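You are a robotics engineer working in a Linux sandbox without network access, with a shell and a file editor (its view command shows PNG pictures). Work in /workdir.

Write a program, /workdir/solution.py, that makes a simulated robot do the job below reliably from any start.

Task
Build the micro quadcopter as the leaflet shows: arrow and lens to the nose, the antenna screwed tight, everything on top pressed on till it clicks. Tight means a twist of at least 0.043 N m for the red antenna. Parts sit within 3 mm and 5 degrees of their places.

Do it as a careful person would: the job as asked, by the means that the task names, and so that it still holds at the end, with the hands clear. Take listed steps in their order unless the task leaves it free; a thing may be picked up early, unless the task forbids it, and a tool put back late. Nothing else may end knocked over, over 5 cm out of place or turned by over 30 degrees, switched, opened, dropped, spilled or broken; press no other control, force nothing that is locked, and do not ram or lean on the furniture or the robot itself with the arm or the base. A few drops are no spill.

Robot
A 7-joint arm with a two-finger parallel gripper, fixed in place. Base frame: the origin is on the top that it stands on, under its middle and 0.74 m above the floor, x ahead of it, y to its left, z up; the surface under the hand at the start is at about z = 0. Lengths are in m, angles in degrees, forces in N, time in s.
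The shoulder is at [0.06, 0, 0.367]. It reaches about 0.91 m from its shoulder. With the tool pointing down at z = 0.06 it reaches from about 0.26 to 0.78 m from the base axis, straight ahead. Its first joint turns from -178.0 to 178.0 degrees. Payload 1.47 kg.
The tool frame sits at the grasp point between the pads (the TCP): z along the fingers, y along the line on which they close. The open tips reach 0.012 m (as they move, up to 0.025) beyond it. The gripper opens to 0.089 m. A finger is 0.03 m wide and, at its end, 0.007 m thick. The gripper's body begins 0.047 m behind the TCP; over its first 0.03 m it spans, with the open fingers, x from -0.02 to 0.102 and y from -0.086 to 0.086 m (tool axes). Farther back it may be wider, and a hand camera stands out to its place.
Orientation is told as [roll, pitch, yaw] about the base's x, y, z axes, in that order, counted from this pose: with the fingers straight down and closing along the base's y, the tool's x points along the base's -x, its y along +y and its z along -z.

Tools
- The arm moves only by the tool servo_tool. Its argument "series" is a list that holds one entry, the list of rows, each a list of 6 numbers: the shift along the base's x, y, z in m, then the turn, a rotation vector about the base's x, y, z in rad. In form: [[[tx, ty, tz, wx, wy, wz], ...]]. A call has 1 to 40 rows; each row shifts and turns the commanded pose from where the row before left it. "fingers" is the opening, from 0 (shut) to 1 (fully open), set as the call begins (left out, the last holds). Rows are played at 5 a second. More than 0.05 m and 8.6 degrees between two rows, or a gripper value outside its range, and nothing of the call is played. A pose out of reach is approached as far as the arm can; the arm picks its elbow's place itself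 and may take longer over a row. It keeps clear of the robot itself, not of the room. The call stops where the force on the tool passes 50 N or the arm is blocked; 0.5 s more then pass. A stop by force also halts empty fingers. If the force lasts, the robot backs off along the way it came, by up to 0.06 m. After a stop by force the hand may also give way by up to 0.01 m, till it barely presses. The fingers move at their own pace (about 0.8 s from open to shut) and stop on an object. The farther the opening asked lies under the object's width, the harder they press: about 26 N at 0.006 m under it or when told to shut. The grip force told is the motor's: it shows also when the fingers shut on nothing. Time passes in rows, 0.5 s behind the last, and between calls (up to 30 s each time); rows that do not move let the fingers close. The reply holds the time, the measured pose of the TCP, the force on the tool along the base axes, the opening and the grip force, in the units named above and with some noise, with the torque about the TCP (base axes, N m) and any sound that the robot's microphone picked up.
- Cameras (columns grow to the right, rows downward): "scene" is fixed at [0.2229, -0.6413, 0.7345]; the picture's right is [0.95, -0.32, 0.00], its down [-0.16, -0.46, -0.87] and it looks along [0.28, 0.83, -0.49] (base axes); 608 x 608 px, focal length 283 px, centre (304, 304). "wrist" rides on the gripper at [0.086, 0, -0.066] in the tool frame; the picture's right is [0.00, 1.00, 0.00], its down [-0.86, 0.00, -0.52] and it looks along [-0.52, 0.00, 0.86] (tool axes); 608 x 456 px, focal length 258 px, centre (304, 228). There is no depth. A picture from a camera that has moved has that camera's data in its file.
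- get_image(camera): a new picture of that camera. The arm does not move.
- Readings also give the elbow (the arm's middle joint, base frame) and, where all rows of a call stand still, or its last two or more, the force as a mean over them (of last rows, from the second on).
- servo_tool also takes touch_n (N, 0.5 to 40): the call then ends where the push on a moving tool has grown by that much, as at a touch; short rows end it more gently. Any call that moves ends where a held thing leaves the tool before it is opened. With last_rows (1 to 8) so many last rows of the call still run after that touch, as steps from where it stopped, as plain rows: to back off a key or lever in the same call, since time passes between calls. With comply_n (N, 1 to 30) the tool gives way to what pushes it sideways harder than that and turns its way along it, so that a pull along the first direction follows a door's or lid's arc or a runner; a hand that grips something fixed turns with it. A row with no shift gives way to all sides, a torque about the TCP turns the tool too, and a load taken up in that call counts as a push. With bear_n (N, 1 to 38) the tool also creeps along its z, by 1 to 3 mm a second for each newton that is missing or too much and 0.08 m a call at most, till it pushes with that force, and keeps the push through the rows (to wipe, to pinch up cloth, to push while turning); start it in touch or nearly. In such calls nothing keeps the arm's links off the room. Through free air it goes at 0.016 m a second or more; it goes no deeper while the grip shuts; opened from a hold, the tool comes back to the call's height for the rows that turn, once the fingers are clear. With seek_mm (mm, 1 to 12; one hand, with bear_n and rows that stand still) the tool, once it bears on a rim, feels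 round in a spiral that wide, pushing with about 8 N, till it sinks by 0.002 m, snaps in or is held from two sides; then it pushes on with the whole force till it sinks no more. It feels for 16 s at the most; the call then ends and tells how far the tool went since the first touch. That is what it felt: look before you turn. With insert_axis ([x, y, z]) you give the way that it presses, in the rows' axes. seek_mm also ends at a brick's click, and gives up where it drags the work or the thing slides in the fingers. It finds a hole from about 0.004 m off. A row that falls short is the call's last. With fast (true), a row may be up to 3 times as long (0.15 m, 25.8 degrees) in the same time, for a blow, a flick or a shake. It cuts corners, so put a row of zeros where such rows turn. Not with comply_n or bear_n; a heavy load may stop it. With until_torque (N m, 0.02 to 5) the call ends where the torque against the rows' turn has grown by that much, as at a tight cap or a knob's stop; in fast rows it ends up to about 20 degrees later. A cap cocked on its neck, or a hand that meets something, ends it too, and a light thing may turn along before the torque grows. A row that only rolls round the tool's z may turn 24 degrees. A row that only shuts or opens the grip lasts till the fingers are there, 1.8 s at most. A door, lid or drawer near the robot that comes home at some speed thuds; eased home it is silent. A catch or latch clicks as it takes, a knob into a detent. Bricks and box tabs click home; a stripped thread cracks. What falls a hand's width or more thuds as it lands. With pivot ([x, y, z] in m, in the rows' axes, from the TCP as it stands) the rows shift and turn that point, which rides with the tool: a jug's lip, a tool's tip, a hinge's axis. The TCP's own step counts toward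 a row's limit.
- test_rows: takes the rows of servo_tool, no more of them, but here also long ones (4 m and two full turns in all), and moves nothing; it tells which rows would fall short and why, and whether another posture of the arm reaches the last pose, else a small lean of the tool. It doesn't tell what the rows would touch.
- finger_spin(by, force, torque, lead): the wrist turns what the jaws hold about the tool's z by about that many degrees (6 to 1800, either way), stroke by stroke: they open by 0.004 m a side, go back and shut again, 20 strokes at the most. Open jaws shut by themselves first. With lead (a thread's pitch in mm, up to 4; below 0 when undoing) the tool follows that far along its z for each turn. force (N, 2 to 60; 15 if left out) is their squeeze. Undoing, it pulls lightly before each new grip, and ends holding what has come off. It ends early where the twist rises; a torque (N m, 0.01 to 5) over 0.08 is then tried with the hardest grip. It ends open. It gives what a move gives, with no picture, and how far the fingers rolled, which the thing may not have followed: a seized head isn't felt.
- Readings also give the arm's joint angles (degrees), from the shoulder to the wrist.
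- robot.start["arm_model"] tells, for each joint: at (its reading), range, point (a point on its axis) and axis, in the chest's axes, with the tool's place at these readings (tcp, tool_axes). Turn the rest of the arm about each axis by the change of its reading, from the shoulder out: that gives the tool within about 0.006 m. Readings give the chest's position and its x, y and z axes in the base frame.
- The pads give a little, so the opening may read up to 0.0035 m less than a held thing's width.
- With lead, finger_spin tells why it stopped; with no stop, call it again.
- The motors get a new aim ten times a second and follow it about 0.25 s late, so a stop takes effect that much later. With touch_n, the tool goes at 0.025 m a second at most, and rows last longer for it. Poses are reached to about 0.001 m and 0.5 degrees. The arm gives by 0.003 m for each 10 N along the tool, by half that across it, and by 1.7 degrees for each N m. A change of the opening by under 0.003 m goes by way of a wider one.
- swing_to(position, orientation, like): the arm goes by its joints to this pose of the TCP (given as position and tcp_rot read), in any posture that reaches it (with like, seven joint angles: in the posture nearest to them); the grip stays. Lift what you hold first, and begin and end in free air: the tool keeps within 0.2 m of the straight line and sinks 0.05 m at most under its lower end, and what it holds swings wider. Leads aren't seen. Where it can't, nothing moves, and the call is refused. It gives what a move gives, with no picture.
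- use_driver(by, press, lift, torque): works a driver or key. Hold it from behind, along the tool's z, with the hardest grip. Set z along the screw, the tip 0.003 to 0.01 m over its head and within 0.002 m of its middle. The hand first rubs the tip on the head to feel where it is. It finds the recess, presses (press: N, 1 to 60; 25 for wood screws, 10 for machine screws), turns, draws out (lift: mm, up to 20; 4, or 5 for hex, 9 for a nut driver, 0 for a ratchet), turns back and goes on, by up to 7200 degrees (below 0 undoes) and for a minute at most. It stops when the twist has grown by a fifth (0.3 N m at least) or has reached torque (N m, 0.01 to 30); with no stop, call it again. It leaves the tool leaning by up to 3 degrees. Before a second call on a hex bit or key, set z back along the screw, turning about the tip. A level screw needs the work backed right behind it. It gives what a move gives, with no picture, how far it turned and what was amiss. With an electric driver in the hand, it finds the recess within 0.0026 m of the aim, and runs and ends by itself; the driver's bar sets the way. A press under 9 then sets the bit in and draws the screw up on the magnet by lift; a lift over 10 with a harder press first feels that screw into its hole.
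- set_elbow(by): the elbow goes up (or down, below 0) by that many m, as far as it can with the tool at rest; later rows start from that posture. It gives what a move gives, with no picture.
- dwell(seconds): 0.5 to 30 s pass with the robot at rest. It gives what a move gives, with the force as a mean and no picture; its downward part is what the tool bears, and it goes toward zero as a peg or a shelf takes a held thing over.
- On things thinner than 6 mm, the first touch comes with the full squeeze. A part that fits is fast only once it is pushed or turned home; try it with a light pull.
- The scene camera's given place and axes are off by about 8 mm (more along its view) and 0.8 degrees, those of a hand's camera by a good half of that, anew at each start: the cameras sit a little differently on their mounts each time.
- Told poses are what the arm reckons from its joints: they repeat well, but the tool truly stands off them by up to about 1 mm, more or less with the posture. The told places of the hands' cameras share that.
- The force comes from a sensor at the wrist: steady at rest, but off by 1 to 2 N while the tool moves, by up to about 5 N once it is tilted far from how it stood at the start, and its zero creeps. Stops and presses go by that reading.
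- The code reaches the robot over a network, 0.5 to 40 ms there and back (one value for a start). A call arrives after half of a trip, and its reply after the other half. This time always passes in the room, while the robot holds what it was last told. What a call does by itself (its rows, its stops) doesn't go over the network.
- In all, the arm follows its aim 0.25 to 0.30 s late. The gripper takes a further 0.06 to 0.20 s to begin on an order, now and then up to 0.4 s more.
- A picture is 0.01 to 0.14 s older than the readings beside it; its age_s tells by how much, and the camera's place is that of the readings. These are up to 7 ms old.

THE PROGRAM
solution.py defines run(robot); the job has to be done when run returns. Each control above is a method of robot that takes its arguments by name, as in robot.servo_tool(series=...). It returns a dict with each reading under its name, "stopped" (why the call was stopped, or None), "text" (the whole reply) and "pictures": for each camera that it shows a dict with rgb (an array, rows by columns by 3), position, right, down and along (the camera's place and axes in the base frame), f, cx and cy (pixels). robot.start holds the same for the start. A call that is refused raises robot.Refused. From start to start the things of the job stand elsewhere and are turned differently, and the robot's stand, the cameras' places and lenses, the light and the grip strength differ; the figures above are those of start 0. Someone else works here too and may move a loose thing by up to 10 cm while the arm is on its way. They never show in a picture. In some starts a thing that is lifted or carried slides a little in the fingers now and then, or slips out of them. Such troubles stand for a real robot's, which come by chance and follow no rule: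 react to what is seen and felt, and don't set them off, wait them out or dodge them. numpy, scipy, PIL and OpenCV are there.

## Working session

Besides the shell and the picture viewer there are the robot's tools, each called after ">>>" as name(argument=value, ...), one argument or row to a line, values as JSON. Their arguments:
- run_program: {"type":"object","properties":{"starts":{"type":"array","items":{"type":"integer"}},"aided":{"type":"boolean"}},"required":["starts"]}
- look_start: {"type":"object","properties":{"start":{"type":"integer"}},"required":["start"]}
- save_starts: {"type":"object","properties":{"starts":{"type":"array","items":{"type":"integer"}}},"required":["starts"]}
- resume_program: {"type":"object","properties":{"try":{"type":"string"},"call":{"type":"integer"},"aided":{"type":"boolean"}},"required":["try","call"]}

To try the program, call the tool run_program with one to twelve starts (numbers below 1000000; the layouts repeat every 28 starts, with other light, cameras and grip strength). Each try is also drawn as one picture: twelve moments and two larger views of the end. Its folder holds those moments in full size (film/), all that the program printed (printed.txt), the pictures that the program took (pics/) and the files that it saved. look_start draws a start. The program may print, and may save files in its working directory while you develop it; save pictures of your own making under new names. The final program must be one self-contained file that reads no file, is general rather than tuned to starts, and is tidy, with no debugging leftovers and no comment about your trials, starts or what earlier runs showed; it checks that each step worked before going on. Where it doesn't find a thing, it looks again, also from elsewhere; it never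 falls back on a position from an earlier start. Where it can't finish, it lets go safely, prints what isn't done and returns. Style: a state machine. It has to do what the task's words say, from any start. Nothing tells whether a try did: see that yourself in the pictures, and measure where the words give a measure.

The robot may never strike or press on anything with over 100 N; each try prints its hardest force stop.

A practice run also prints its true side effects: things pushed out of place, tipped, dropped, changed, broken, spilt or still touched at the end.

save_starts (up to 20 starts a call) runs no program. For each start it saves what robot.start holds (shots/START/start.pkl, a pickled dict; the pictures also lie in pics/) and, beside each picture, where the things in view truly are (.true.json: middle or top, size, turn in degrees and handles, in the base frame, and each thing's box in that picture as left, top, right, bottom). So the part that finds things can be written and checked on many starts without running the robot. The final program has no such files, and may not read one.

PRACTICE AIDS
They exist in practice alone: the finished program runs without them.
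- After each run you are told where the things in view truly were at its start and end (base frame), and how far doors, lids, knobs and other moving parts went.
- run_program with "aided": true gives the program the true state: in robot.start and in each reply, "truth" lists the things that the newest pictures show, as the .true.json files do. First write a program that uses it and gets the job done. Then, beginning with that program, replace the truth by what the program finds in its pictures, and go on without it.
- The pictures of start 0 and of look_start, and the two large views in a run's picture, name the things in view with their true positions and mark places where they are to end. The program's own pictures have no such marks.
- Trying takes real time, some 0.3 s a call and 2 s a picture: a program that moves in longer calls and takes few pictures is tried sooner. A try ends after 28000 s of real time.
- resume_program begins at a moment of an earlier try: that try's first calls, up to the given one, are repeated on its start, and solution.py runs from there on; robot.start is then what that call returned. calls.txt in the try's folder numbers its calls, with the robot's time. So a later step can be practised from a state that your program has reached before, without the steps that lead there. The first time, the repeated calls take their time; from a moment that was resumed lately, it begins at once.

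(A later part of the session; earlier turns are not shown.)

```bash
cd /workdir && cat src/i_builder.py | sed -n 1,380p
```

```text
# ----------------------------------------------------------------------------------- state machine

NEAR, WIDE = .175, .33
TWIST, THREAD_MM = .058, .7
ENGAGED = .003
MOST_TRIES = 24
ROCKING = MM * np.array([(0, 0, 1.5), (3, 0, 1.5), (-3, 0, 1.5), (0, 3, 1.5), (0, -3, 1.5)])
NUDGES = MM * np.array([(0, 0, 0), (0, 0, 0), (1.3, 0, 0), (-1.3, 0, 0), (0, 1, 0), (0, -1, 0)])


class State(Enum):
    FIND_FRAME = auto()
    REFIND_FRAME = auto()
    SURVEY = auto()
    CHOOSE = auto()
    INSPECT = auto()
    GRIP = auto()
    SEAT = auto()
    PRESS = auto()
    SCREW = auto()
    CHECK = auto()
    REFASTEN = auto()
    UNFASTEN = auto()
    TIP_OUT = auto()
    SET_DOWN = auto()
    FIND_FALLEN = auto()
    FINISH = auto()


class Slip(Setback):
    """The held part has left the fingers."""


class Builder:
    """Each state is the method of the same name, which returns the state to go to."""

    def __init__(self, robot):
        self.robot, self.arm = robot, Arm(robot)
        self.steps = list(leaflet_steps())   # those that are still to do
        self.room = self.item = self.plan = None
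        self.hold = None       # the held part's pose in the tool's frame
        self.views = []        # the latest pictures of the part in hand
        self.failed = []       # the tool poses of grips that didn't work
        self.tries = self.surveys = 0
        self.snaps = 0         # the snaps heard before the fingers last closed on a part
        self.tight = False     # whether the antenna has taken the full twist
        self.jolted = False    # whether the hand has worked on the build since the frame was last seen in place
        self.clearing = False  # whether the part in hand is only taken out of another one's way
        self.lost_catches = 0  # those that have let go and could not be closed again

    def run(self, state=State.FIND_FRAME):
        while state is not State.FINISH and self.tries <= MOST_TRIES:
            try:
                state = getattr(self, state.name.lower())()
            except (Setback, self.robot.Refused) as trouble:
                print(f'{state.name}: {trouble}')
                state = self.recover(trouble)
        self.finish()

    def recover(self, trouble):
        self.tries += 1
        if self.room is None:
            return State.FIND_FRAME
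        if isinstance(trouble, Slip):
            return State.FIND_FALLEN
        return State.CHOOSE if self.hold is None else State.SET_DOWN

    @property
    def step(self):
        return self.steps[0]

    @property
    def clicked(self):
        return self.arm.snaps > self.snaps

    @property
    def open_catches(self):
        """How many catches were heard letting go, and not taking hold again."""
        fitted = sum(step.kind.joint is Joint.CATCH for step in leaflet_steps() if step not in self.steps)
        return len(self.arm.pops) - max(self.arm.snaps - fitted, 0)

    def needed(self, kind):
        return sum(step.kind is kind for step in self.steps)

    def due(self, item):
        """Whether a part is to go on now."""
        return not self.clearing and any(step.kind is item.kind for step in self.steps[:1])

    def step_of(self, item, steps):
        """The one of these steps on whose seat a part is."""
        return min((step for step in steps if step.kind is item.kind),
                   key=lambda step: apart(self.room.frame @ step.seat, item.pose)[0])

    def planner(self):
        return Planner(self.arm, self.room, self.item)

    # moves

    def move(self, poses, stride=.04, **options):
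        """Follows the poses and returns why that was stopped, if it was. Notices a part that slips out."""
        stopped = self.arm.follow(poses, stride, **options)
        if self.hold is not None and ('left the tool' in str(stopped) or self.arm.opening < self.plan.width - .006):
            self.item.pose, self.hold = self.arm.tool @ self.hold, None
            raise Slip(f'the {self.item.kind.name} slipped out of the fingers')
        return stopped

    def rise(self, height, stride=.01, **options):
        return self.move([shift(height * Z) @ self.arm.tool], stride, **options)

    def take_route(self, goals, opening=None):
        """Goes to the first of the goals to which there is a clear way; returns whether there was one."""
        planner = Planner(self.arm, self.room, self.item if self.hold is not None else None)
        options = {} if opening is None else {'fingers': opening / FULL_OPENING}
        for goal in goals:
            way = planner.route(goal, max(opening or 0, self.arm.opening), self.hold)
            if way:
                if self.move(way, **options):
                    self.rise(.03, touch_n=10)
                    raise Setback('the arm was stopped on its way')
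                return True
        return False

    def travel(self, goals, opening=None):
        if self.arm.contortion > 35:
            self.arm.raise_elbow()
        if self.arm.contortion > 50:
            self.straighten()
        goals = list(islice(goals, 6))
        if not self.take_route(goals, opening):
            self.rise(.03, touch_n=5)
            if not self.take_route(goals, opening):
                raise Setback('no clear way')

    def straighten(self):
        """Lifts the hand high over the frame, where the arm can swing back into its usual posture."""
        turns = sorted(range(-150, 151, 60), key=lambda turned: abs(turned - heading(self.arm.tool)))
        if not self.take_route(map(self.room.perch, turns)):
            self.rise(max(.3 - self.arm.tool[2, 3], .01), .02, touch_n=5)
        self.arm.swing(self.room.perch())

    def arrive(self, goal, stride, touch):
        """Goes straight to goal, feeling its way; returns how far short of it the tool came to rest."""
        for _ in range(2):
            if self.move([goal], stride, touch_n=touch) or apart(self.arm.tool, goal)[0] < 1.2 * MM:
                break
        return apart(self.arm.tool, goal)[0]

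    def close_on_part(self):
        """Takes the planned grip from where the hand waits."""
        item, plan = self.item, self.plan
        tool = item.pose @ plan.tool
        if self.arm.objection([tool]):
            raise Setback(f'the arm does not reach the {item.kind.name}')
        self.snaps = self.arm.snaps
        self.jolted |= self.room.on_build(item.centre)
        arrived = self.arrive(tool, .005, 4) < .003
        if arrived:
            self.arm.set_opening(0)
        if not arrived or abs(self.arm.opening - plan.width) > max(.3 * plan.width * plan.askew, .0035):
            self.arm.set_opening(plan.opening)
            self.move([shift(plan.way) @ tool], .01)
            raise Setback(f'the fingers missed the {item.kind.name}')
        if plan.askew:
            plan.width = min(plan.width, self.arm.opening)
        off = inverse(self.arm.tool) @ tool
        self.hold = shift(-origin(off)[1] * Y) @ off @ inverse(plan.tool)

    def grip_seated(self):
        self.plan = next(self.planner().grips(self.item, slant_cost), None)
        if self.plan is None:
            raise Setback(f'there is no grip on the seated {self.item.kind.name}')
        self.arm.set_opening(self.plan.opening)
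        self.travel([shift(self.plan.way) @ self.item.pose @ self.plan.tool])
        self.close_on_part()

    def height_over(self, seat):
        return (self.arm.tool @ self.hold)[2, 3] - (self.room.frame @ seat)[2, 3]

    def push(self, seat, most):
        """Pushes the held part down in short steps, giving way sideways, until it clicks or the push is at most."""
        unloaded = self.arm.force
        for _ in range(40):
            push, height = self.arm.force - unloaded, self.height_over(seat)
            if self.clicked or height < -ENGAGED or push[2] > (most if height < .0045 else min(most, 10)):
                break
            self.arm.urge(MM * np.r_[.1 * push[:2], -.7])
        if push[2] > 3.5:
            self.arm.urge(origin(self.arm.tool) - origin(self.arm.aim))

    def press_on(self, seated):
        """Presses lightly on top of the part at this pose with the shut fingertips; returns whether there is room."""
        top = seated @ shift(self.item.kind.shape.corners[:, 2].max() * Z)
        tools = top @ turn(Z, [90, -90, 0, 180]) @ FINGERS_DOWN @ shift(-fingertip(0) * Z)
        planner, tools = self.planner(), tools[np.argsort(strain(tools) + (0, 0, 2, 2))]
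        tool = next((tool for margin in (MM, -MM) for tool in tools if planner.clear(tool, 0, margin)), None)
        if tool is None:
            return False
        self.arm.set_opening(0)
        self.travel([shift(.015 * Z) @ tool])
        if not self.move([shift(.004 * Z) @ tool], .004, touch_n=3):
            self.move([shift(-.006 * Z) @ tool], .0007, touch_n=8)
        self.rise(STANDOFF)
        return True

    def let_go(self, opening, way):
        for content in self.room.contents(self.item):
            content.pose = self.arm.tool @ self.hold @ inverse(self.item.pose) @ content.pose
        self.item.pose, self.hold = self.arm.tool @ self.hold, None
        self.arm.set_opening(opening)
        self.move([shift(way) @ self.arm.tool], .01)

    # looking

    def look_at(self, target, distance, earlier=()):
        self.travel(self.planner().viewpoints(target, distance, earlier), FULL_OPENING)
        return self.arm.look()

    def look_around(self, target, distance, count):
        views = []
        for _ in range(count):
            views.append(self.look_at(target, distance, views))
        return views

    def look_over(self):
        """Pictures of the whole work place, taken from other places each time."""
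        self.item, views = None, []
        shifts = [(0, -.07, .05), (.07, .05, -.11), (-.06, -.14, 0)]
        along, *across = shifts[self.surveys % len(shifts)]
        self.surveys += 1
        for k, x in enumerate(np.linspace(-.28, .28, 5) + along):
            target = origin(self.room.jig @ shift((x, across[k % 2], -.01)))
            with suppress(Setback):
                views.append(self.look_at(target, WIDE, views[-1:] if self.surveys > 1 else ()))
        return views

    def discover(self, views):
        for kind in dict.fromkeys(step.kind for step in self.steps):
            self.room.discover(kind, self.needed(kind), views)

    def measure_hold(self, view):
        """Fits the held part in the picture; returns how far it has moved in the fingers, and turned."""
        guesses = [self.hold, inverse(self.plan.held)] if self.plan.askew else [self.hold]
        hold, score = best_fit(fit_in_hand(self.item.kind.shape, view, guess) for guess in guesses)
        if self.item.kind.rim:   # a ring's wall hides its spokes, so the picture doesn't tell its spin
            hold[:3, :3] = (align(self.hold[:3, 2], hold[:3, 2]) @ self.hold)[:3, :3]
        moved, turned = apart(self.hold, hold)
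        if score < (MATCH / 2 if moved < 1.5 * MM else MATCH - .12):
            raise Setback(f'the {self.item.kind.name} is not in the fingers as it should be')
        self.hold = hold
        return moved, turned

    def measure_frame(self, view):
        room = self.room
        hiding = room.build()[1:] + [(self.item.kind.shape, view.tool @ self.hold)]
        frame, score = polish(room.frame_shape, [Sight(view, hiding)], room.frame,
                              (.001, .001, .0002, .0003, .0003, .01), (4, 2.5, 1.5, 1.5))
        if score > MATCH - .15:
            room.move_frame(shift((room.frame[2, 3] - frame[2, 3]) * Z) @ frame)

    # states

    def find_frame(self):
        pictures = self.robot.start['pictures']
        if self.tries:
            side = turn(Z, [45, -45, 0, 90, -90][self.tries % 5])
            self.arm.swing(side @ shift((.5, 0, .42)) @ turn(Z, 180) @ FINGERS_DOWN)
            pictures = {name: self.robot.get_image(camera=name)['pictures'][name] for name in pictures}
        room = Room(find_board([View(p, camera_pose(p), 0, np.eye(4)) for p in pictures.values()]))
        self.arm.set_opening(FULL_OPENING)
        self.arm.swing(room.perch())
        self.arm.balance_white(room.frame)
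        top = self.arm.look()
        if room.find_frame(top) < MATCH / 2:
            raise Setback('the frame is not in the picture')
        self.room = room
        try:
            wide = [top] + self.look_over()
            room.find_leaflet(wide)
            near = self.look_around(origin(room.frame) + .01 * Z, NEAR + .01, 3)
            mount, score = room.fit_frame(near, wide)
            if score < MATCH:
                raise Setback('the pictures of the frame disagree')
        except Setback:
            self.room = None
            raise
        self.arm.mount, self.tries = mount, 0
        room.find_leaflet(wide)
        self.discover(wide + near[:1])
        return State.CHOOSE

    def refind_frame(self):
        self.item, views = None, []
        for _ in range(4):
            views.append(self.look_at(origin(self.room.frame) + .01 * Z, NEAR + .01, views))
            if len(views) > 1 and self.room.follow_frame(views[-2:]):
                self.jolted = False
                self.discover(views)
                return State.CHOOSE
        print('The frame has left its nest.')
        return State.FINISH

    def survey(self):
        self.tries += 2
        self.discover(self.look_over())
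        return State.CHOOSE

    def choose(self):
        self.clearing = False
        if self.jolted:
            return State.REFIND_FRAME
        if self.open_catches > self.lost_catches:
            return State.REFASTEN
        if not self.steps:
            return State.FINISH
        items = self.room.strays() or [item for item in self.room.loose if item.kind is self.step.kind]
        self.item = max(items, key=lambda item: item.score - item.trouble, default=None)
        return State.INSPECT if items else State.SURVEY

    def inspect(self):
        room, item = self.room, self.item
        self.views = views = []
        fits = [(item.pose, 0)]
        with suppress(Setback):
            views.append(self.look_at(item.centre, NEAR))
            for _ in range(3):
                views.append(self.look_at(item.centre, NEAR, views))
                fits = room.identify(item.kind, room.sights(views, item.centre, item), item.centre, [item.pose])
                if fits[0][1] < MATCH / 2 or not item.kind.in_doubt(fits):
                    break
        found = fits[0][1] > MATCH
        if found:
            (item.pose, item.score), item.near = fits[0], True
        else:
            room.dismiss(item)
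        room.refresh(views, item)
        self.discover(views)
        if not found:
            raise Setback(f'the {item.kind.name} is not where it was seen')
        return State.GRIP if self.clearing or item in (room.strays() or [item]) else State.CHOOSE

    def grip(self):
        room, item = self.room, self.item
        self.clearing |= any(stray is not item for stray in room.strays())
        self.plan = plan = self.planner().grip_for(self.step if self.due(item) else None, self.failed)
        if plan is None:
            return self.make_room()
        self.failed.append(item.pose @ plan.tool)
        item.trouble += .2
        self.arm.set_opening(plan.opening)
        self.travel([shift(plan.way) @ item.pose @ plan.tool])
        if not room.confirm(item, self.arm.look(), self.views):
            raise Setback(f'the {item.kind.name} has been moved')
        self.close_on_part()
        self.failed.pop()
        if self.clicked:
            self.let_go(plan.opening, plan.way)
            return State.CHECK
        if item.kind.joint is Joint.THREAD and apart(room.frame @ self.step.seat, item.pose)[0] < item.kind.lead:
            return State.SCREW
        self.move([shift(plan.lift) @ item.pose @ plan.tool], .01)
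        self.measure_hold(self.arm.look())
        if room.contents(item):
            return State.TIP_OUT
        return State.SEAT if plan.direct else State.SET_DOWN

    def make_room(self):
        """Turns to the part that is nearest to one that can't be gripped. If that is seated, it comes off again."""
        room, blocked = self.room, self.item
        blocked.trouble += .2
        self.item = room.hindrance(blocked) if self.due(blocked) or blocked in room.strays() else None
        if self.item is None:
            raise Setback(f'there is no grip on the {blocked.kind.name}')
        self.tries += 1
        self.clearing = True
        return State.INSPECT if self.item in room.loose else State.UNFASTEN

    def unfasten(self):
        """Takes a seated duct off. It is rocked until its catch lets go, or it would lift the frame as well."""
```

```bash
cd /workdir && sed -n 380,560p src/i_builder.py
```

```text
        """Takes a seated duct off. It is rocked until its catch lets go, or it would lift the frame as well."""
        room, item, pops = self.room, self.item, len(self.arm.pops)
        item.trouble += .5
        self.grip_seated()
        seated, tool = item.pose, self.arm.tool
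        for rocking in ROCKING:
            if len(self.arm.pops) == pops:
                self.move([shift(rocking) @ tool], .001, touch_n=8)
        if len(self.arm.pops) == pops:
            self.move([tool], .001, touch_n=8)
            self.let_go(self.plan.opening, self.plan.way)
            item.pose = seated
            raise Setback(f'the {item.kind.name} does not come off')
        undone = self.step_of(item, leaflet_steps())
        self.steps = [step for step in leaflet_steps() if step in self.steps or step is undone]
        room.built.remove(item)
        room.loose.append(item)
        self.move(shift([ROCKING[0], STANDOFF * Z]) @ tool, .004)
        return State.SET_DOWN

    def seat(self):
        kind, width = self.step.kind, self.plan.width
        choice = self.planner().seat_for(self.step, inverse(self.hold), width, -1.5 * MM)
        if choice is None:
            raise Setback(f'the {kind.name} cannot go to its seat as it is held')
        seat, way = choice

        def above(height):
            return shift(height * Z) @ self.room.frame @ seat @ inverse(self.hold)

        self.jolted = True
        self.travel([above(kind.lead + .012)])
        for nudge in NUDGES:
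            view = self.arm.look()
            moved, turned = self.measure_hold(view)
            if moved > .003 or turned > 6:
                self.tries += 1
                return State.SEAT
            self.measure_frame(view)
            nudge = shift(self.arm.tool[:3, :3] @ nudge * (1, 1, 0))
            self.arrive(nudge @ above(kind.lead + .002), .004, 3)
            self.move([nudge @ above(-MM if kind.joint is Joint.THREAD else ENGAGED)], .001, touch_n=3)
            entered = self.height_over(seat) < kind.lead - 1.5 * MM
            if kind.joint is Joint.THREAD:
                if entered:
                    return State.SCREW
            elif self.fasten(seat) if kind.push else entered:
                self.let_go(width + RELEASE, way)
                return State.CHECK if kind.push or self.clicked else State.PRESS
            self.rise(kind.lead + .012 - self.height_over(seat), .006)
        raise Setback(f'the {kind.name} does not go onto its seat')

    def fasten(self, seat):
        """Pushes the held part home. One that jams just short of it is let fall straight, and pushed again."""
        kind = self.item.kind
        self.push(seat, kind.push)
        engaged = self.height_over(seat) < ENGAGED
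        if kind.joint is Joint.PINS:
            return engaged
        if engaged and not self.clicked:
            self.arm.set_opening(self.plan.width + RELEASE)
            self.arm.set_opening(0)
            self.push(seat, kind.push)
        return self.clicked

    def press(self):
        """Presses a part that lies on its seat home with the shut fingertips, which leaves it free to settle."""
        self.press_on(self.room.frame @ self.step.seat)
        return State.CHECK

    def screw(self):
        """Starts the thread without letting go, then spins the antenna on until it has twice taken the twist."""
        stud, grip_height = origin(self.room.frame @ self.step.seat), self.arm.tool[2, 3]
        turns = np.arange(10, 140, 10)
        self.move(shift(stud - np.outer(turns / 360, THREAD_MM * MM * Z)) @ turn(Z, -turns) @ shift(-stud)
                  @ self.arm.tool, until_torque=1.5 * TWIST)
        self.let_go(self.plan.width + 1.5 * RELEASE, 0 * Z)
        stops = 0
        for degrees in (540, 720, 360, 360, 360, 360, 360):
            self.move([shift([*stud[:2], grip_height]) @ turn(Z, yaw(self.arm.tool)) @ FINGERS_DOWN], .002, touch_n=3)
            stopped = str(self.arm.spin(degrees, torque=TWIST, lead=THREAD_MM, force=15))
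            if 'hold nothing' in stopped:
                raise Slip('the antenna has fallen off its stud')
            stops = stops + 1 if 'twist' in stopped else 0
            if stops == 2:
                break
        self.tight = stops == 2
        self.rise(STANDOFF)
        return State.CHECK

    def check(self):
        room, item = self.room, self.item
        step = self.step_of(item, self.steps)
        seats = room.frame @ step.seats
        item.pose = seats[apart(seats, item.pose)[1].argmin()]
        fast = self.tight if item.kind.joint is Joint.THREAD else self.clicked
        seated = (room.on_seat(item, [self.arm.look()], fast)
                  or room.on_seat(item, self.look_around(item.centre, NEAR, 2), fast))
        if not seated or not (fast or item.kind.joint is Joint.PINS):
            raise Setback(f'the {item.kind.name} is not fast on its seat')
        self.steps.remove(step)
        room.loose.remove(item)
        room.built.append(item)
        self.item, self.failed, self.tries, self.jolted = None, [], 0, False
        return State.CHOOSE

    def refasten(self):
        """Lightly presses the parts around the place where a catch let go, until none is open."""
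        suspects, pops = [item for item in self.room.built if item.kind.joint is Joint.CATCH], len(self.arm.pops)
        for self.item in sorted(suspects, key=lambda item: norm(item.centre - self.arm.pops[-1])):
            seated = self.item.pose
            with suppress(Setback):
                if self.item.kind.rim or not self.press_on(seated):
                    self.grip_seated()
                    self.push(inverse(self.room.frame) @ seated, 4)
                    self.let_go(self.plan.opening, self.plan.way)
            self.item.pose = seated
            if self.open_catches <= self.lost_catches:
                return State.CHOOSE
        self.tries += 4
        self.lost_catches += len(self.arm.pops) == pops
        return State.CHOOSE

    def tip_out(self):
        """Empties the held ring low over an open place, and puts it down beside what has fallen out."""
        content = self.room.contents(self.item)[0]
        level, tipped = self.planner().tipping(self.hold, self.plan.width)
        self.travel([level])
        self.travel([tipped])
        self.move(shift(np.outer([1, 0, 1, 0, 2], .015 * Z)) @ tipped)
        self.item.pose = self.arm.tool @ self.hold
        content.pose, content.near = shift(self.room.under(origin(tipped))), False
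        self.set_down()
        self.item = content
        return State.FIND_FALLEN

    def set_down(self):
        self.tries += 1
        for _ in range(3):
            tool, way = self.planner().rest_for(inverse(self.hold), self.plan.width)
            self.travel([shift(.025 * Z) @ tool])
            moved = turned = 0
            with suppress(Setback):
                moved, turned = self.measure_hold(self.arm.look())
            if moved < 1.5 * MM and turned < 1.5:
                break
        if not self.move([shift(.003 * Z) @ tool], .004, touch_n=3):
            self.move([shift(-.001 * Z) @ tool], .001, touch_n=2)
        self.let_go(self.plan.width + 2 * RELEASE, way)
        self.item.near, self.failed = False, []
        return State.INSPECT if self.due(self.item) and not self.jolted else State.CHOOSE

    def find_fallen(self):
        below = self.room.under(self.item.centre) + .01 * Z
        self.room.loose.remove(self.item)
        self.item, self.failed = None, []
        self.rise(.03, touch_n=5)
        self.discover(self.look_around(below, (NEAR + WIDE) / 2, 2))
        return State.CHOOSE

    def finish(self):
        if self.hold is not None:
            with suppress(Setback, self.robot.Refused):
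                self.set_down()
        if self.hold is not None:
            with suppress(Setback):
                self.rise(-self.arm.tool[2, 3], .003, touch_n=3)
                self.let_go(self.plan.width + RELEASE, STANDOFF * Z)
        if self.room:
            with suppress(Setback, self.robot.Refused):
                self.item = None
                self.travel(self.planner().viewpoints(origin(self.room.frame), WIDE, ()), FULL_OPENING)
        undone = [step.kind.name for step in self.steps] + ['a catch that has let go'] * self.open_catches
        print(f'Not done: {", ".join(undone)}.' if undone else 'The quadcopter is built.')


def run(robot):
    Builder(robot).run()
```

```bash
cd /workdir && cat src/c_vision.py src/d_search.py
```

```text
# -------------------------------------------------------------------------------------------- hand

FULL_OPENING = 0.0889
FINGERS_DOWN = pose(np.diag([-1., 1, -1]))


def splay(opening):
    """The angle (rad) by which the links that carry the fingers stand outward."""
    return np.arcsin((opening / 2 - .009) / .055)


def fingertip(opening):
    """How far the fingertips reach beyond the TCP."""
    return .055 * np.cos(splay(opening)) - .03004


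def finger_solids(opening):
    """Both fingers, each as its rib, its pad and the two pieces behind."""
    pad, tip = opening / MM / 2, fingertip(opening) / MM
    sections = [(15, pad, pad + 7, tip), (15, pad, pad + 8, tip - 38), (17, pad + 2, pad + 33, tip - 56),
                (19, 12, 72, -100)]
    slices = [box(-x, x, inner, outer, z - .1, z) for x, inner, outer, z in sections]
    solids = [box(-7.5, 7.5, pad + 1, pad + 14, tip - 46, tip - 7), *map(np.vstack, zip(slices, slices[1:]))]
    return [side for solid in solids for side in mirrored(solid, Y)]


@lru_cache(maxsize=None)
def hand_model(opening_mm):
    """The hand as a shape in the tool's frame, and points along its edges."""
    camera = prism([(39, -60), (96, -60), (111, -80), (111, -128), (39, -128)], -51, 51)[:, [0, 2, 1]]
    link = prism([(-8, 0), (8, 0), (26, 47), (23, 53.5), (0, 62.5), (-8, 56)], -11, 11)[:, [2, 0, 1]]
    link = transform(turn(X, -np.degrees(splay(opening_mm * MM))), link) + (0, 35, -91)
    knuckle = box(-21, 21, 45, 79 + opening_mm / 8, -100, min(opening_mm / 2 - 80, -45))
    shape = Shape(painted('black', *finger_solids(opening_mm * MM), *mirrored(link, Y), *mirrored(knuckle, Y),
                          camera, box(-43, 43, -64, 64, -170, -72)))
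    place, *_, solid = shape.edges
    return shape, np.vstack([shape.corners, place[solid < 4][::2], place[solid >= 4][::12]])


def hand(opening):
    return hand_model(round(opening / MM))


# ------------------------------------------------------------------------------------------ vision

class View:
    """One wrist picture, with its colours evened out. Its camera stands at tool @ mount."""

    def __init__(self, picture, tool, opening, mount, gains=1):
        self.tool, self.opening, self.mount = tool, opening, mount
        self.focal, self.centre = picture['f'], np.array([picture['cx'], picture['cy']])
        rgb = picture['rgb'] * np.float32(gains)
        self.rgb = rgb * np.float32(125 / np.median(rgb[:len(rgb) * 2 // 3:4, ::4].max(-1)))

    @property
    def camera(self):
        return self.tool @ self.mount

    def pixels(self, local):
        return self.centre + self.focal * local[..., :2] / np.maximum(local[..., 2:], .01)

    def project(self, points):
        return self.pixels(transform(inverse(self.camera), points))

    def rays(self, pixels):
        local = np.concatenate([(pixels - self.centre) / self.focal, np.ones_like(pixels[..., :1])], -1)
        return unit(local @ self.camera[:3, :3].T)

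    def sample(self, pixels, image=None, method=cv2.INTER_LINEAR):
        image = self.rgb if image is None else image
        at = (pixels - .5).astype(np.float32).reshape(-1, pixels.shape[-2], 2)
        values = [cv2.remap(image, at[k:k + 30000], None, method) for k in range(0, len(at), 30000)]
        return np.concatenate(values).reshape(pixels.shape[:-1] + image.shape[2:])

    @cached_property
    def free(self):
        """1 where the picture shows the room, 0 where it may show the hand."""
        mask = np.zeros(self.rgb.shape[:2], np.uint8)
        mask[3:int(self.centre[1] + .62 * self.focal), 3:-3] = 1
        for solid in finger_solids(self.opening):
            corners = self.pixels(transform(inverse(self.mount), solid * MM))
            cv2.fillConvexPoly(mask, cv2.convexHull(corners.astype(np.int32)), 0)
        return cv2.erode(mask, np.ones((5, 5))).astype(np.float32)

    def shows(self, points):
        return self.sample(self.project(points), self.free) > .5


@dataclass
class Sight:
    """A view of a body, with the bodies that may hide it. The body's pose is sought in the given frame."""
    view: View
    hiding: list = field(default_factory=list)
    in_hand: bool = False
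    frame: np.ndarray = field(default_factory=pose)

    @property
    def camera(self):
        return inverse(self.frame) @ self.view.camera

    def features(self, shape, poses, exact):
        """The outline and the patches of the shape at each pose, and the poses from the camera."""
        local = inverse(self.camera) @ poses
        eyes = origin(inverse(local))
        if not exact:
            return *shape.sketch(eyes), local
        count = 500 if shape.radius > .05 else 220
        return shape.outline(eyes[0], count)[None], shape.patches(eyes[0], 150)[None], local

    def seen(self, points, exact):
        """Which of these points (camera frame) nothing known stands in front of."""
        pixels = self.view.pixels(points)
        seen = self.view.sample(pixels, self.view.free) > .5
        if self.in_hand:
            between_fingers = abs(transform(self.view.mount, points)[..., 1]) < self.view.opening / 2 + 2.5 * MM
            seen |= between_fingers & (abs(pixels - self.view.centre) < self.view.centre - 4).all(-1)
        for shape, at in self.hiding if exact else []:
            camera = inverse(at) @ self.camera
            rays = points[0] @ camera[:3, :3].T
            near = norm(np.cross(unit(rays), shape.middle - origin(camera)), axis=1) < shape.radius
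            if near.any():
                seen[0, near] &= shape.cast(origin(camera), rays[near])[1] > .995
        return seen

    def match(self, outline, local, reach, exact):
        """Looks across each model edge for the picture's edge, up to reach pixels either way.

        Returns the points in the camera frame, the gradient of their pixel offsets, the offsets
        found, the strength of each edge (0 to 1) and which points are in sight.
        """
        view = self.view
        points = transform(local, outline[..., :3])
        across = unit((outline[..., 3:6] @ np.swapaxes(local[:, :3, :3], 1, 2))[..., :2])
        step = max(reach / 6, .5 if exact else .75)
        gap = max(1, round(1.5 / step))
        half = int(np.ceil(reach / step))
        offsets = np.arange(-half - gap, half + gap + 1) * step
        lines = view.pixels(points)[..., None, :] + offsets[:, None] * across[..., None, :]
        if exact:
            along = across[..., None, ::-1] * (1, -1)
            rgb = sum(view.sample(lines + k * along, method=cv2.INTER_CUBIC) for k in (-1, 0, 1)) / 3
        else:
            rgb = view.sample(lines)
        inside = outline[..., 6:7].astype(int)
        own = likeness(rgb, inside)
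        before, after = own[..., :-2 * gap], own[..., 2 * gap:]
        alike = outline[..., 7:8] == inside
        colour = np.where(alike, .8 * np.minimum(before, after), before * (1 - .7 * after))
        pale = (inside == COLOURS.index('white')) | (inside == COLOURS.index('shaded'))
        colour = np.where(pale, .3 + .7 * np.maximum(colour, .6 * before), colour)
        span = max(1, round(.9 / step))
        change = np.roll(rgb, -span, -2) - np.roll(rgb, span, -2)
        change = np.sqrt(np.einsum('...i,...i', change, change))[..., gap:-gap]
        offsets = offsets[gap:-gap]
        strength = colour * change / (change + 14) * 1.25
        best = (strength * np.exp(-.5 * (offsets / reach) ** 2)).argmax(-1)[..., None]
        for _ in range(2 if exact else 0):
            best = np.clip(best, 1, 2 * half - 1)
            best = best - 1 + np.take_along_axis(change, best + [-1, 0, 1], -1).argmax(-1)[..., None]
        best = np.clip(best, 1, 2 * half - 1)
        a, b, c = np.moveaxis(np.take_along_axis(change, best + [-1, 0, 1], -1), -1, 0)
        found = offsets[best[..., 0]] + step * np.clip((c - a) / np.maximum(4 * b - 2 * a - 2 * c, 1e-3), -1, 1)
        slant = -(across * points[..., :2]).sum(-1, keepdims=True) / points[..., 2:]
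        gradient = np.concatenate([across, slant], -1) * view.focal / points[..., 2:]
        strength = np.minimum(np.take_along_axis(strength, best, -1)[..., 0], 1)
        return points, gradient, found, strength, self.seen(points, exact)


# How far a fit may stray from its guess: along x, y, z (m) and about them (rad).
LOOSE = (.02, .02, .02, 1, 1, 1)
FLAT = (.02, .02, 1e-5, 1e-4, 1e-4, 1)
LEVEL = (.02, .02, .01, .02, .02, 1)
STILL = (.0006, .0006, .0006, .02, .012, .1)
SLIDING = (.0006, .0006, .005, .02, .012, .1)
SWINGING = (.0006, .0006, .005, .02, .5, .3)


def robust_step(jacobian, offsets, weights, reach, drift, sigma):
    """The step that best explains the edge offsets, given the drift so far from a prior guess."""
    stiffness, step = 1 / np.square(sigma), np.zeros_like(drift)
    for spread in (reach, reach / 2, reach / 4):
        residual = offsets - np.einsum('nki,ni->nk', jacobian, step)
        weighted = np.swapaxes(jacobian * (weights / (1 + (residual / spread) ** 2))[..., None], 1, 2)
        step = np.linalg.solve(weighted @ jacobian + np.diag(stiffness),
                               weighted @ offsets[..., None] - (stiffness * drift)[..., None])[..., 0]
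    return step


def pose_jacobian(camera, points, gradient, pivots):
    gradient = gradient @ camera[:3, :3].T
    return np.concatenate([gradient, np.cross(transform(camera, points) - pivots[:, None], gradient)], -1)


def refine(shape, sights, poses, reaches, sigma=LOOSE, exact=False):
    """Draws each of the poses toward the edges in the pictures; an exact fit takes a single pose."""
    start = poses = poses @ shift(shape.middle)
    for reach in reaches:
        rows = []
        for sight in sights:
            outline, _, local = sight.features(shape, poses @ shift(-shape.middle), exact)
            points, gradient, found, strength, seen = sight.match(outline, local, reach, exact)
            weights = strength * seen * 150 / max(outline.shape[1], 1) / reach
            rows.append((pose_jacobian(sight.camera, points, gradient, origin(poses)), found, weights))
        rows = [np.concatenate(column, 1) for column in zip(*rows)]
        poses = advance(poses, robust_step(*rows, reach, difference(start, poses), sigma))
    return poses @ shift(-shape.middle)


def agreement(shape, sights, poses, exact=False):
    """How well the pictures bear out each pose, from 0 to 1."""
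    total, weight = 0, 1e-6
    for sight in sights:
        outline, patches, local = sight.features(shape, poses, exact)
        _, _, found, strength, seen = sight.match(outline, local, 2, exact)
        edges = (strength * np.exp(-.5 * (found / (.8 if exact else 1.1)) ** 2) * seen).sum(1)
        points = transform(local, patches[..., :3])
        shown = sight.seen(points, exact)
        colours = likeness(sight.view.sample(sight.view.pixels(points)), patches[..., 3].astype(int))
        share = seen.mean(1)
        total += share * (.6 * edges / (seen.sum(1) + 1) + .4 * (colours * shown).sum(1) / (shown.sum(1) + 1))
        weight += share
    return total / np.maximum(weight, .5)


def polish(shape, sights, start, sigma=LOOSE, reaches=(2.5, 1.5, 1.5)):
    fitted = refine(shape, sights, start[None], reaches, sigma, exact=True)
    return fitted[0], agreement(shape, sights, fitted, exact=True)[0]


def best_fit(fits):
    return max(fits, key=lambda fit: fit[1])


def locate(shape, sight, guess, sigma):
    """The best fit of a body that may stand a few cm beside the guess, with its score."""
    offsets = np.linspace(-.032, .032, 9)
    poses = refine(shape, [sight], shift(grid(offsets, offsets, [0])) @ guess, (8, 6, 4, 3, 2), sigma)
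    poses = distinct(poses, agreement(shape, [sight], poses), 4)
    return best_fit(polish(shape, [sight], p, sigma) for p in poses)


def calibrate(shape, sights, start):
    """Fits the camera's mount together with the pose of a body that lies flat; returns both.

    The first rounds go by where each picture alone puts the body, the later ones by the edges.
    """
    mount = told = sights[0].view.mount
    body, alone = start, [locate(shape, sight, start, LEVEL) for sight in sights]
    alone = [(inverse(sight.camera) @ fitted, score) for sight, (fitted, score) in zip(sights, alone)]
    for reach in (40, 20, 10, 4, 3, 2, 1.5, 1.5):
        rows = []
        for sight, (fitted, score) in zip(sights, alone):
            outline, _, local = sight.features(shape, body[None], True)
            points, gradient, found, strength, seen = sight.match(outline, local, reach, True)
            if reach > 5:
                found = (gradient * (transform(fitted, outline[..., :3]) - points)).sum(-1)
                strength = ramp(score, .3, .6)
            of_body = pose_jacobian(sight.camera, points, gradient, origin(body)[None])
            of_mount = -pose_jacobian(mount, points, gradient, origin(mount)[None])
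            rows.append((np.concatenate([of_body, of_mount], -1), found, strength * seen / reach))
        rows = [np.concatenate(column, 1) for column in zip(*rows)]
        drift = np.r_[difference(start, body), difference(told, mount)][None]
        step = robust_step(*rows, reach, drift, FLAT + (.005,) * 3 + (.01,) * 3)[0]
        body, mount = advance(body, step[:6]), advance(mount, step[6:])
        for sight in sights:
            sight.view.mount = mount
    return body, mount


def colour_centre(colour, sights, guess, radius):
    """The point near guess on which the pictures centre a patch of this colour."""
    point = guess
    disc = grid(*[np.linspace(-1, 1, 41)] * 2)
    disc = disc[norm(disc, axis=1) < 1]
    for _ in range(3):
        stiffness = np.diag([1e-3, 1e-3, .05])
        pull = stiffness @ guess
        for sight in sights:
            view, local = sight.view, transform(inverse(sight.camera), point[None])[0]
            pixels = view.pixels(local) + disc * radius * view.focal / max(local[2], .05)
            weights = likeness(view.sample(pixels), COLOURS.index(colour)) ** 2
            weights *= view.sample(pixels, view.free)
            if weights.mean() > .005:
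                ray = unit(sight.camera[:3, :3] @ np.r_[weights @ pixels / weights.sum() - view.centre, view.focal])
                across = np.eye(3) - np.outer(ray, ray)
                stiffness, pull = stiffness + across, pull + across @ origin(sight.camera)
        point = np.linalg.solve(stiffness, pull)
    return point


def blending(shape, colour, sights, fitted):
    """How much of what lies just around a fitted body has the body's own colour."""
    total, count = 0, 1
    for sight in sights:
        outline, _, local = sight.features(shape, fitted[None], True)
        outward = (outline[0, :, 3:6] * (outline[0, :, :3] - shape.middle)).sum(1)
        rim = outline[:, (outline[0, :, 7] == NOTHING) & (outward > .4 * outward.max(initial=0))]
        points = transform(local, rim[..., :3] + 3 * MM * rim[..., 3:6])
        if points.size:
            seen = sight.seen(points, True)
            alike = likeness(sight.view.sample(sight.view.pixels(points)), COLOURS.index(colour))
            total += (ramp(alike, .6, 1) * seen).sum()
            count += seen.sum()
    return total / count


def distinct(poses, scores, count, degrees=12):
    """The best of the poses, leaving out those that repeat a better one."""
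    kept = []
    for k in np.argsort(-scores):
        twins = (np.einsum('nij,ij->n', poses[kept, :3, :3], poses[k, :3, :3]) > 1 + 2 * np.cos(np.radians(degrees)))
        if not (twins & (norm(origin(poses[kept]) - origin(poses[k]), axis=1) < 3 * MM)).any():
            kept.append(k)
        if len(kept) == count:
            break
    return poses[kept]


def turns_about_middle(shape, group):
    return shift(shape.middle) @ pose(Rotation.create_group(group).as_matrix()) @ shift(-shape.middle)


def read_label(shape, sights, fits):
    """Tells the half turns of a labelled box apart, by how its label stands out from the blank end of that face."""
    label = shape.patch('label')
    if not len(label):
        return fits
    blank = label[label[:, 1] > MM - label[:, 1].min()] * (1, -1, 1)

    def evidence(at):
        total = weight = 0
        for sight in sights:
            view, local = sight.view, inverse(sight.camera) @ at
            facing = max(unit(origin(inverse(local)) - label.mean(0))[2], 0)
            inside, beside = (likeness(view.sample(view.pixels(transform(local, points))), COLOURS.index('label'))
                              for points in (label, blank))
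            total, weight = total + facing ** 2 * (inside.mean() - beside.mean() - .3), weight + facing ** 2
        return total / max(weight, .5)

    return [(at, score + .3 * evidence(at)) for p, score in fits for at in p @ turns_about_middle(shape, 'D2')]


def search(kind, sights, guess, likely, implausible):
    """Finds a part in any attitude near guess, or at one of the likely poses. Returns (pose, score) pairs."""
    shape, patch = kind.shape, kind.shape.patch(kind.colour)
    centre = patch.mean(0)
    point = colour_centre(kind.colour, sights, guess, norm(patch - centre, axis=1).max() + 6 * MM)
    tilts = np.array([align(Z, up) for up in [Z, -Z, *directions(36)]])
    poses = shift(point) @ (tilts[:, None] @ turn(Z, kind.spins)).reshape(-1, 4, 4) @ shift(-centre)
    scale = np.mean([s.view.focal / norm(origin(s.camera) - point) for s in sights])
    far = float(np.clip(.25 * shape.radius * scale, 4, 12))

    def narrow(poses, reaches, count, sigma=LOOSE):
        poses = refine(shape, sights, poses, reaches, sigma)
        return distinct(poses, agreement(shape, sights, poses) - implausible(poses), count)

    likely = narrow(likely, (far * .6, 4, 3, 2), 2, FLAT)
    poses = narrow(poses, (far, far * .7, 4), 30)
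    poses = narrow(poses, (far * .6, 4, 3, 2), 6)
    twins = poses[0] @ turns_about_middle(shape, 'O')
    poses = narrow(np.concatenate([poses, twins]), (far * .6, 4, 3, 2), 4)
    fits = [polish(shape, sights, p) for p in [*poses, *likely]]
    return [(p, score - implausible(p[None])[0]) for p, score in fits]


def fit_in_hand(shape, view, hold):
    """Fits a held body, which may have spun, slid down or swung about the pads. Returns its hold and a score."""
    closing = view.tool[:3, 1]
    level = shift(origin(view.tool)) @ turn(Z, np.degrees(np.arctan2(-closing[0], closing[1])))
    sights, guess = [Sight(view, in_hand=True, frame=level)], inverse(level) @ view.tool @ hold
    middle = shift(shape.middle)
    pivot = origin(guess @ middle)
    fits = [polish(shape, sights, spun, STILL, (4, 3, 2, 1.5)) for spun in guess @ turn(Z, [0, -15, 15, -28, 28])]
    for sigma, swings in ((SLIDING, [0]), (SWINGING, [-25, 0, 25])):
        moves = shift(pivot - np.outer([0, .003, .007, .012], Z))[:, None] @ turn(Y, swings) @ shift(-pivot)
        poses = refine(shape, sights, moves.reshape(-1, 4, 4) @ guess, (10, 7, 5, 3), sigma)
        fits += [polish(shape, sights, p, sigma) for p in distinct(poses, agreement(shape, sights, poses), 2, 5)]

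    def merit(fit):
        moved, turned = apart(guess @ middle, fit[0] @ middle)
        return fit[1] - .04 * ramp(moved, .001, .002) - .14 * ramp(turned, 1, 10)

    fitted, score = max(fits, key=merit)
    return inverse(view.tool) @ level @ fitted, score
```

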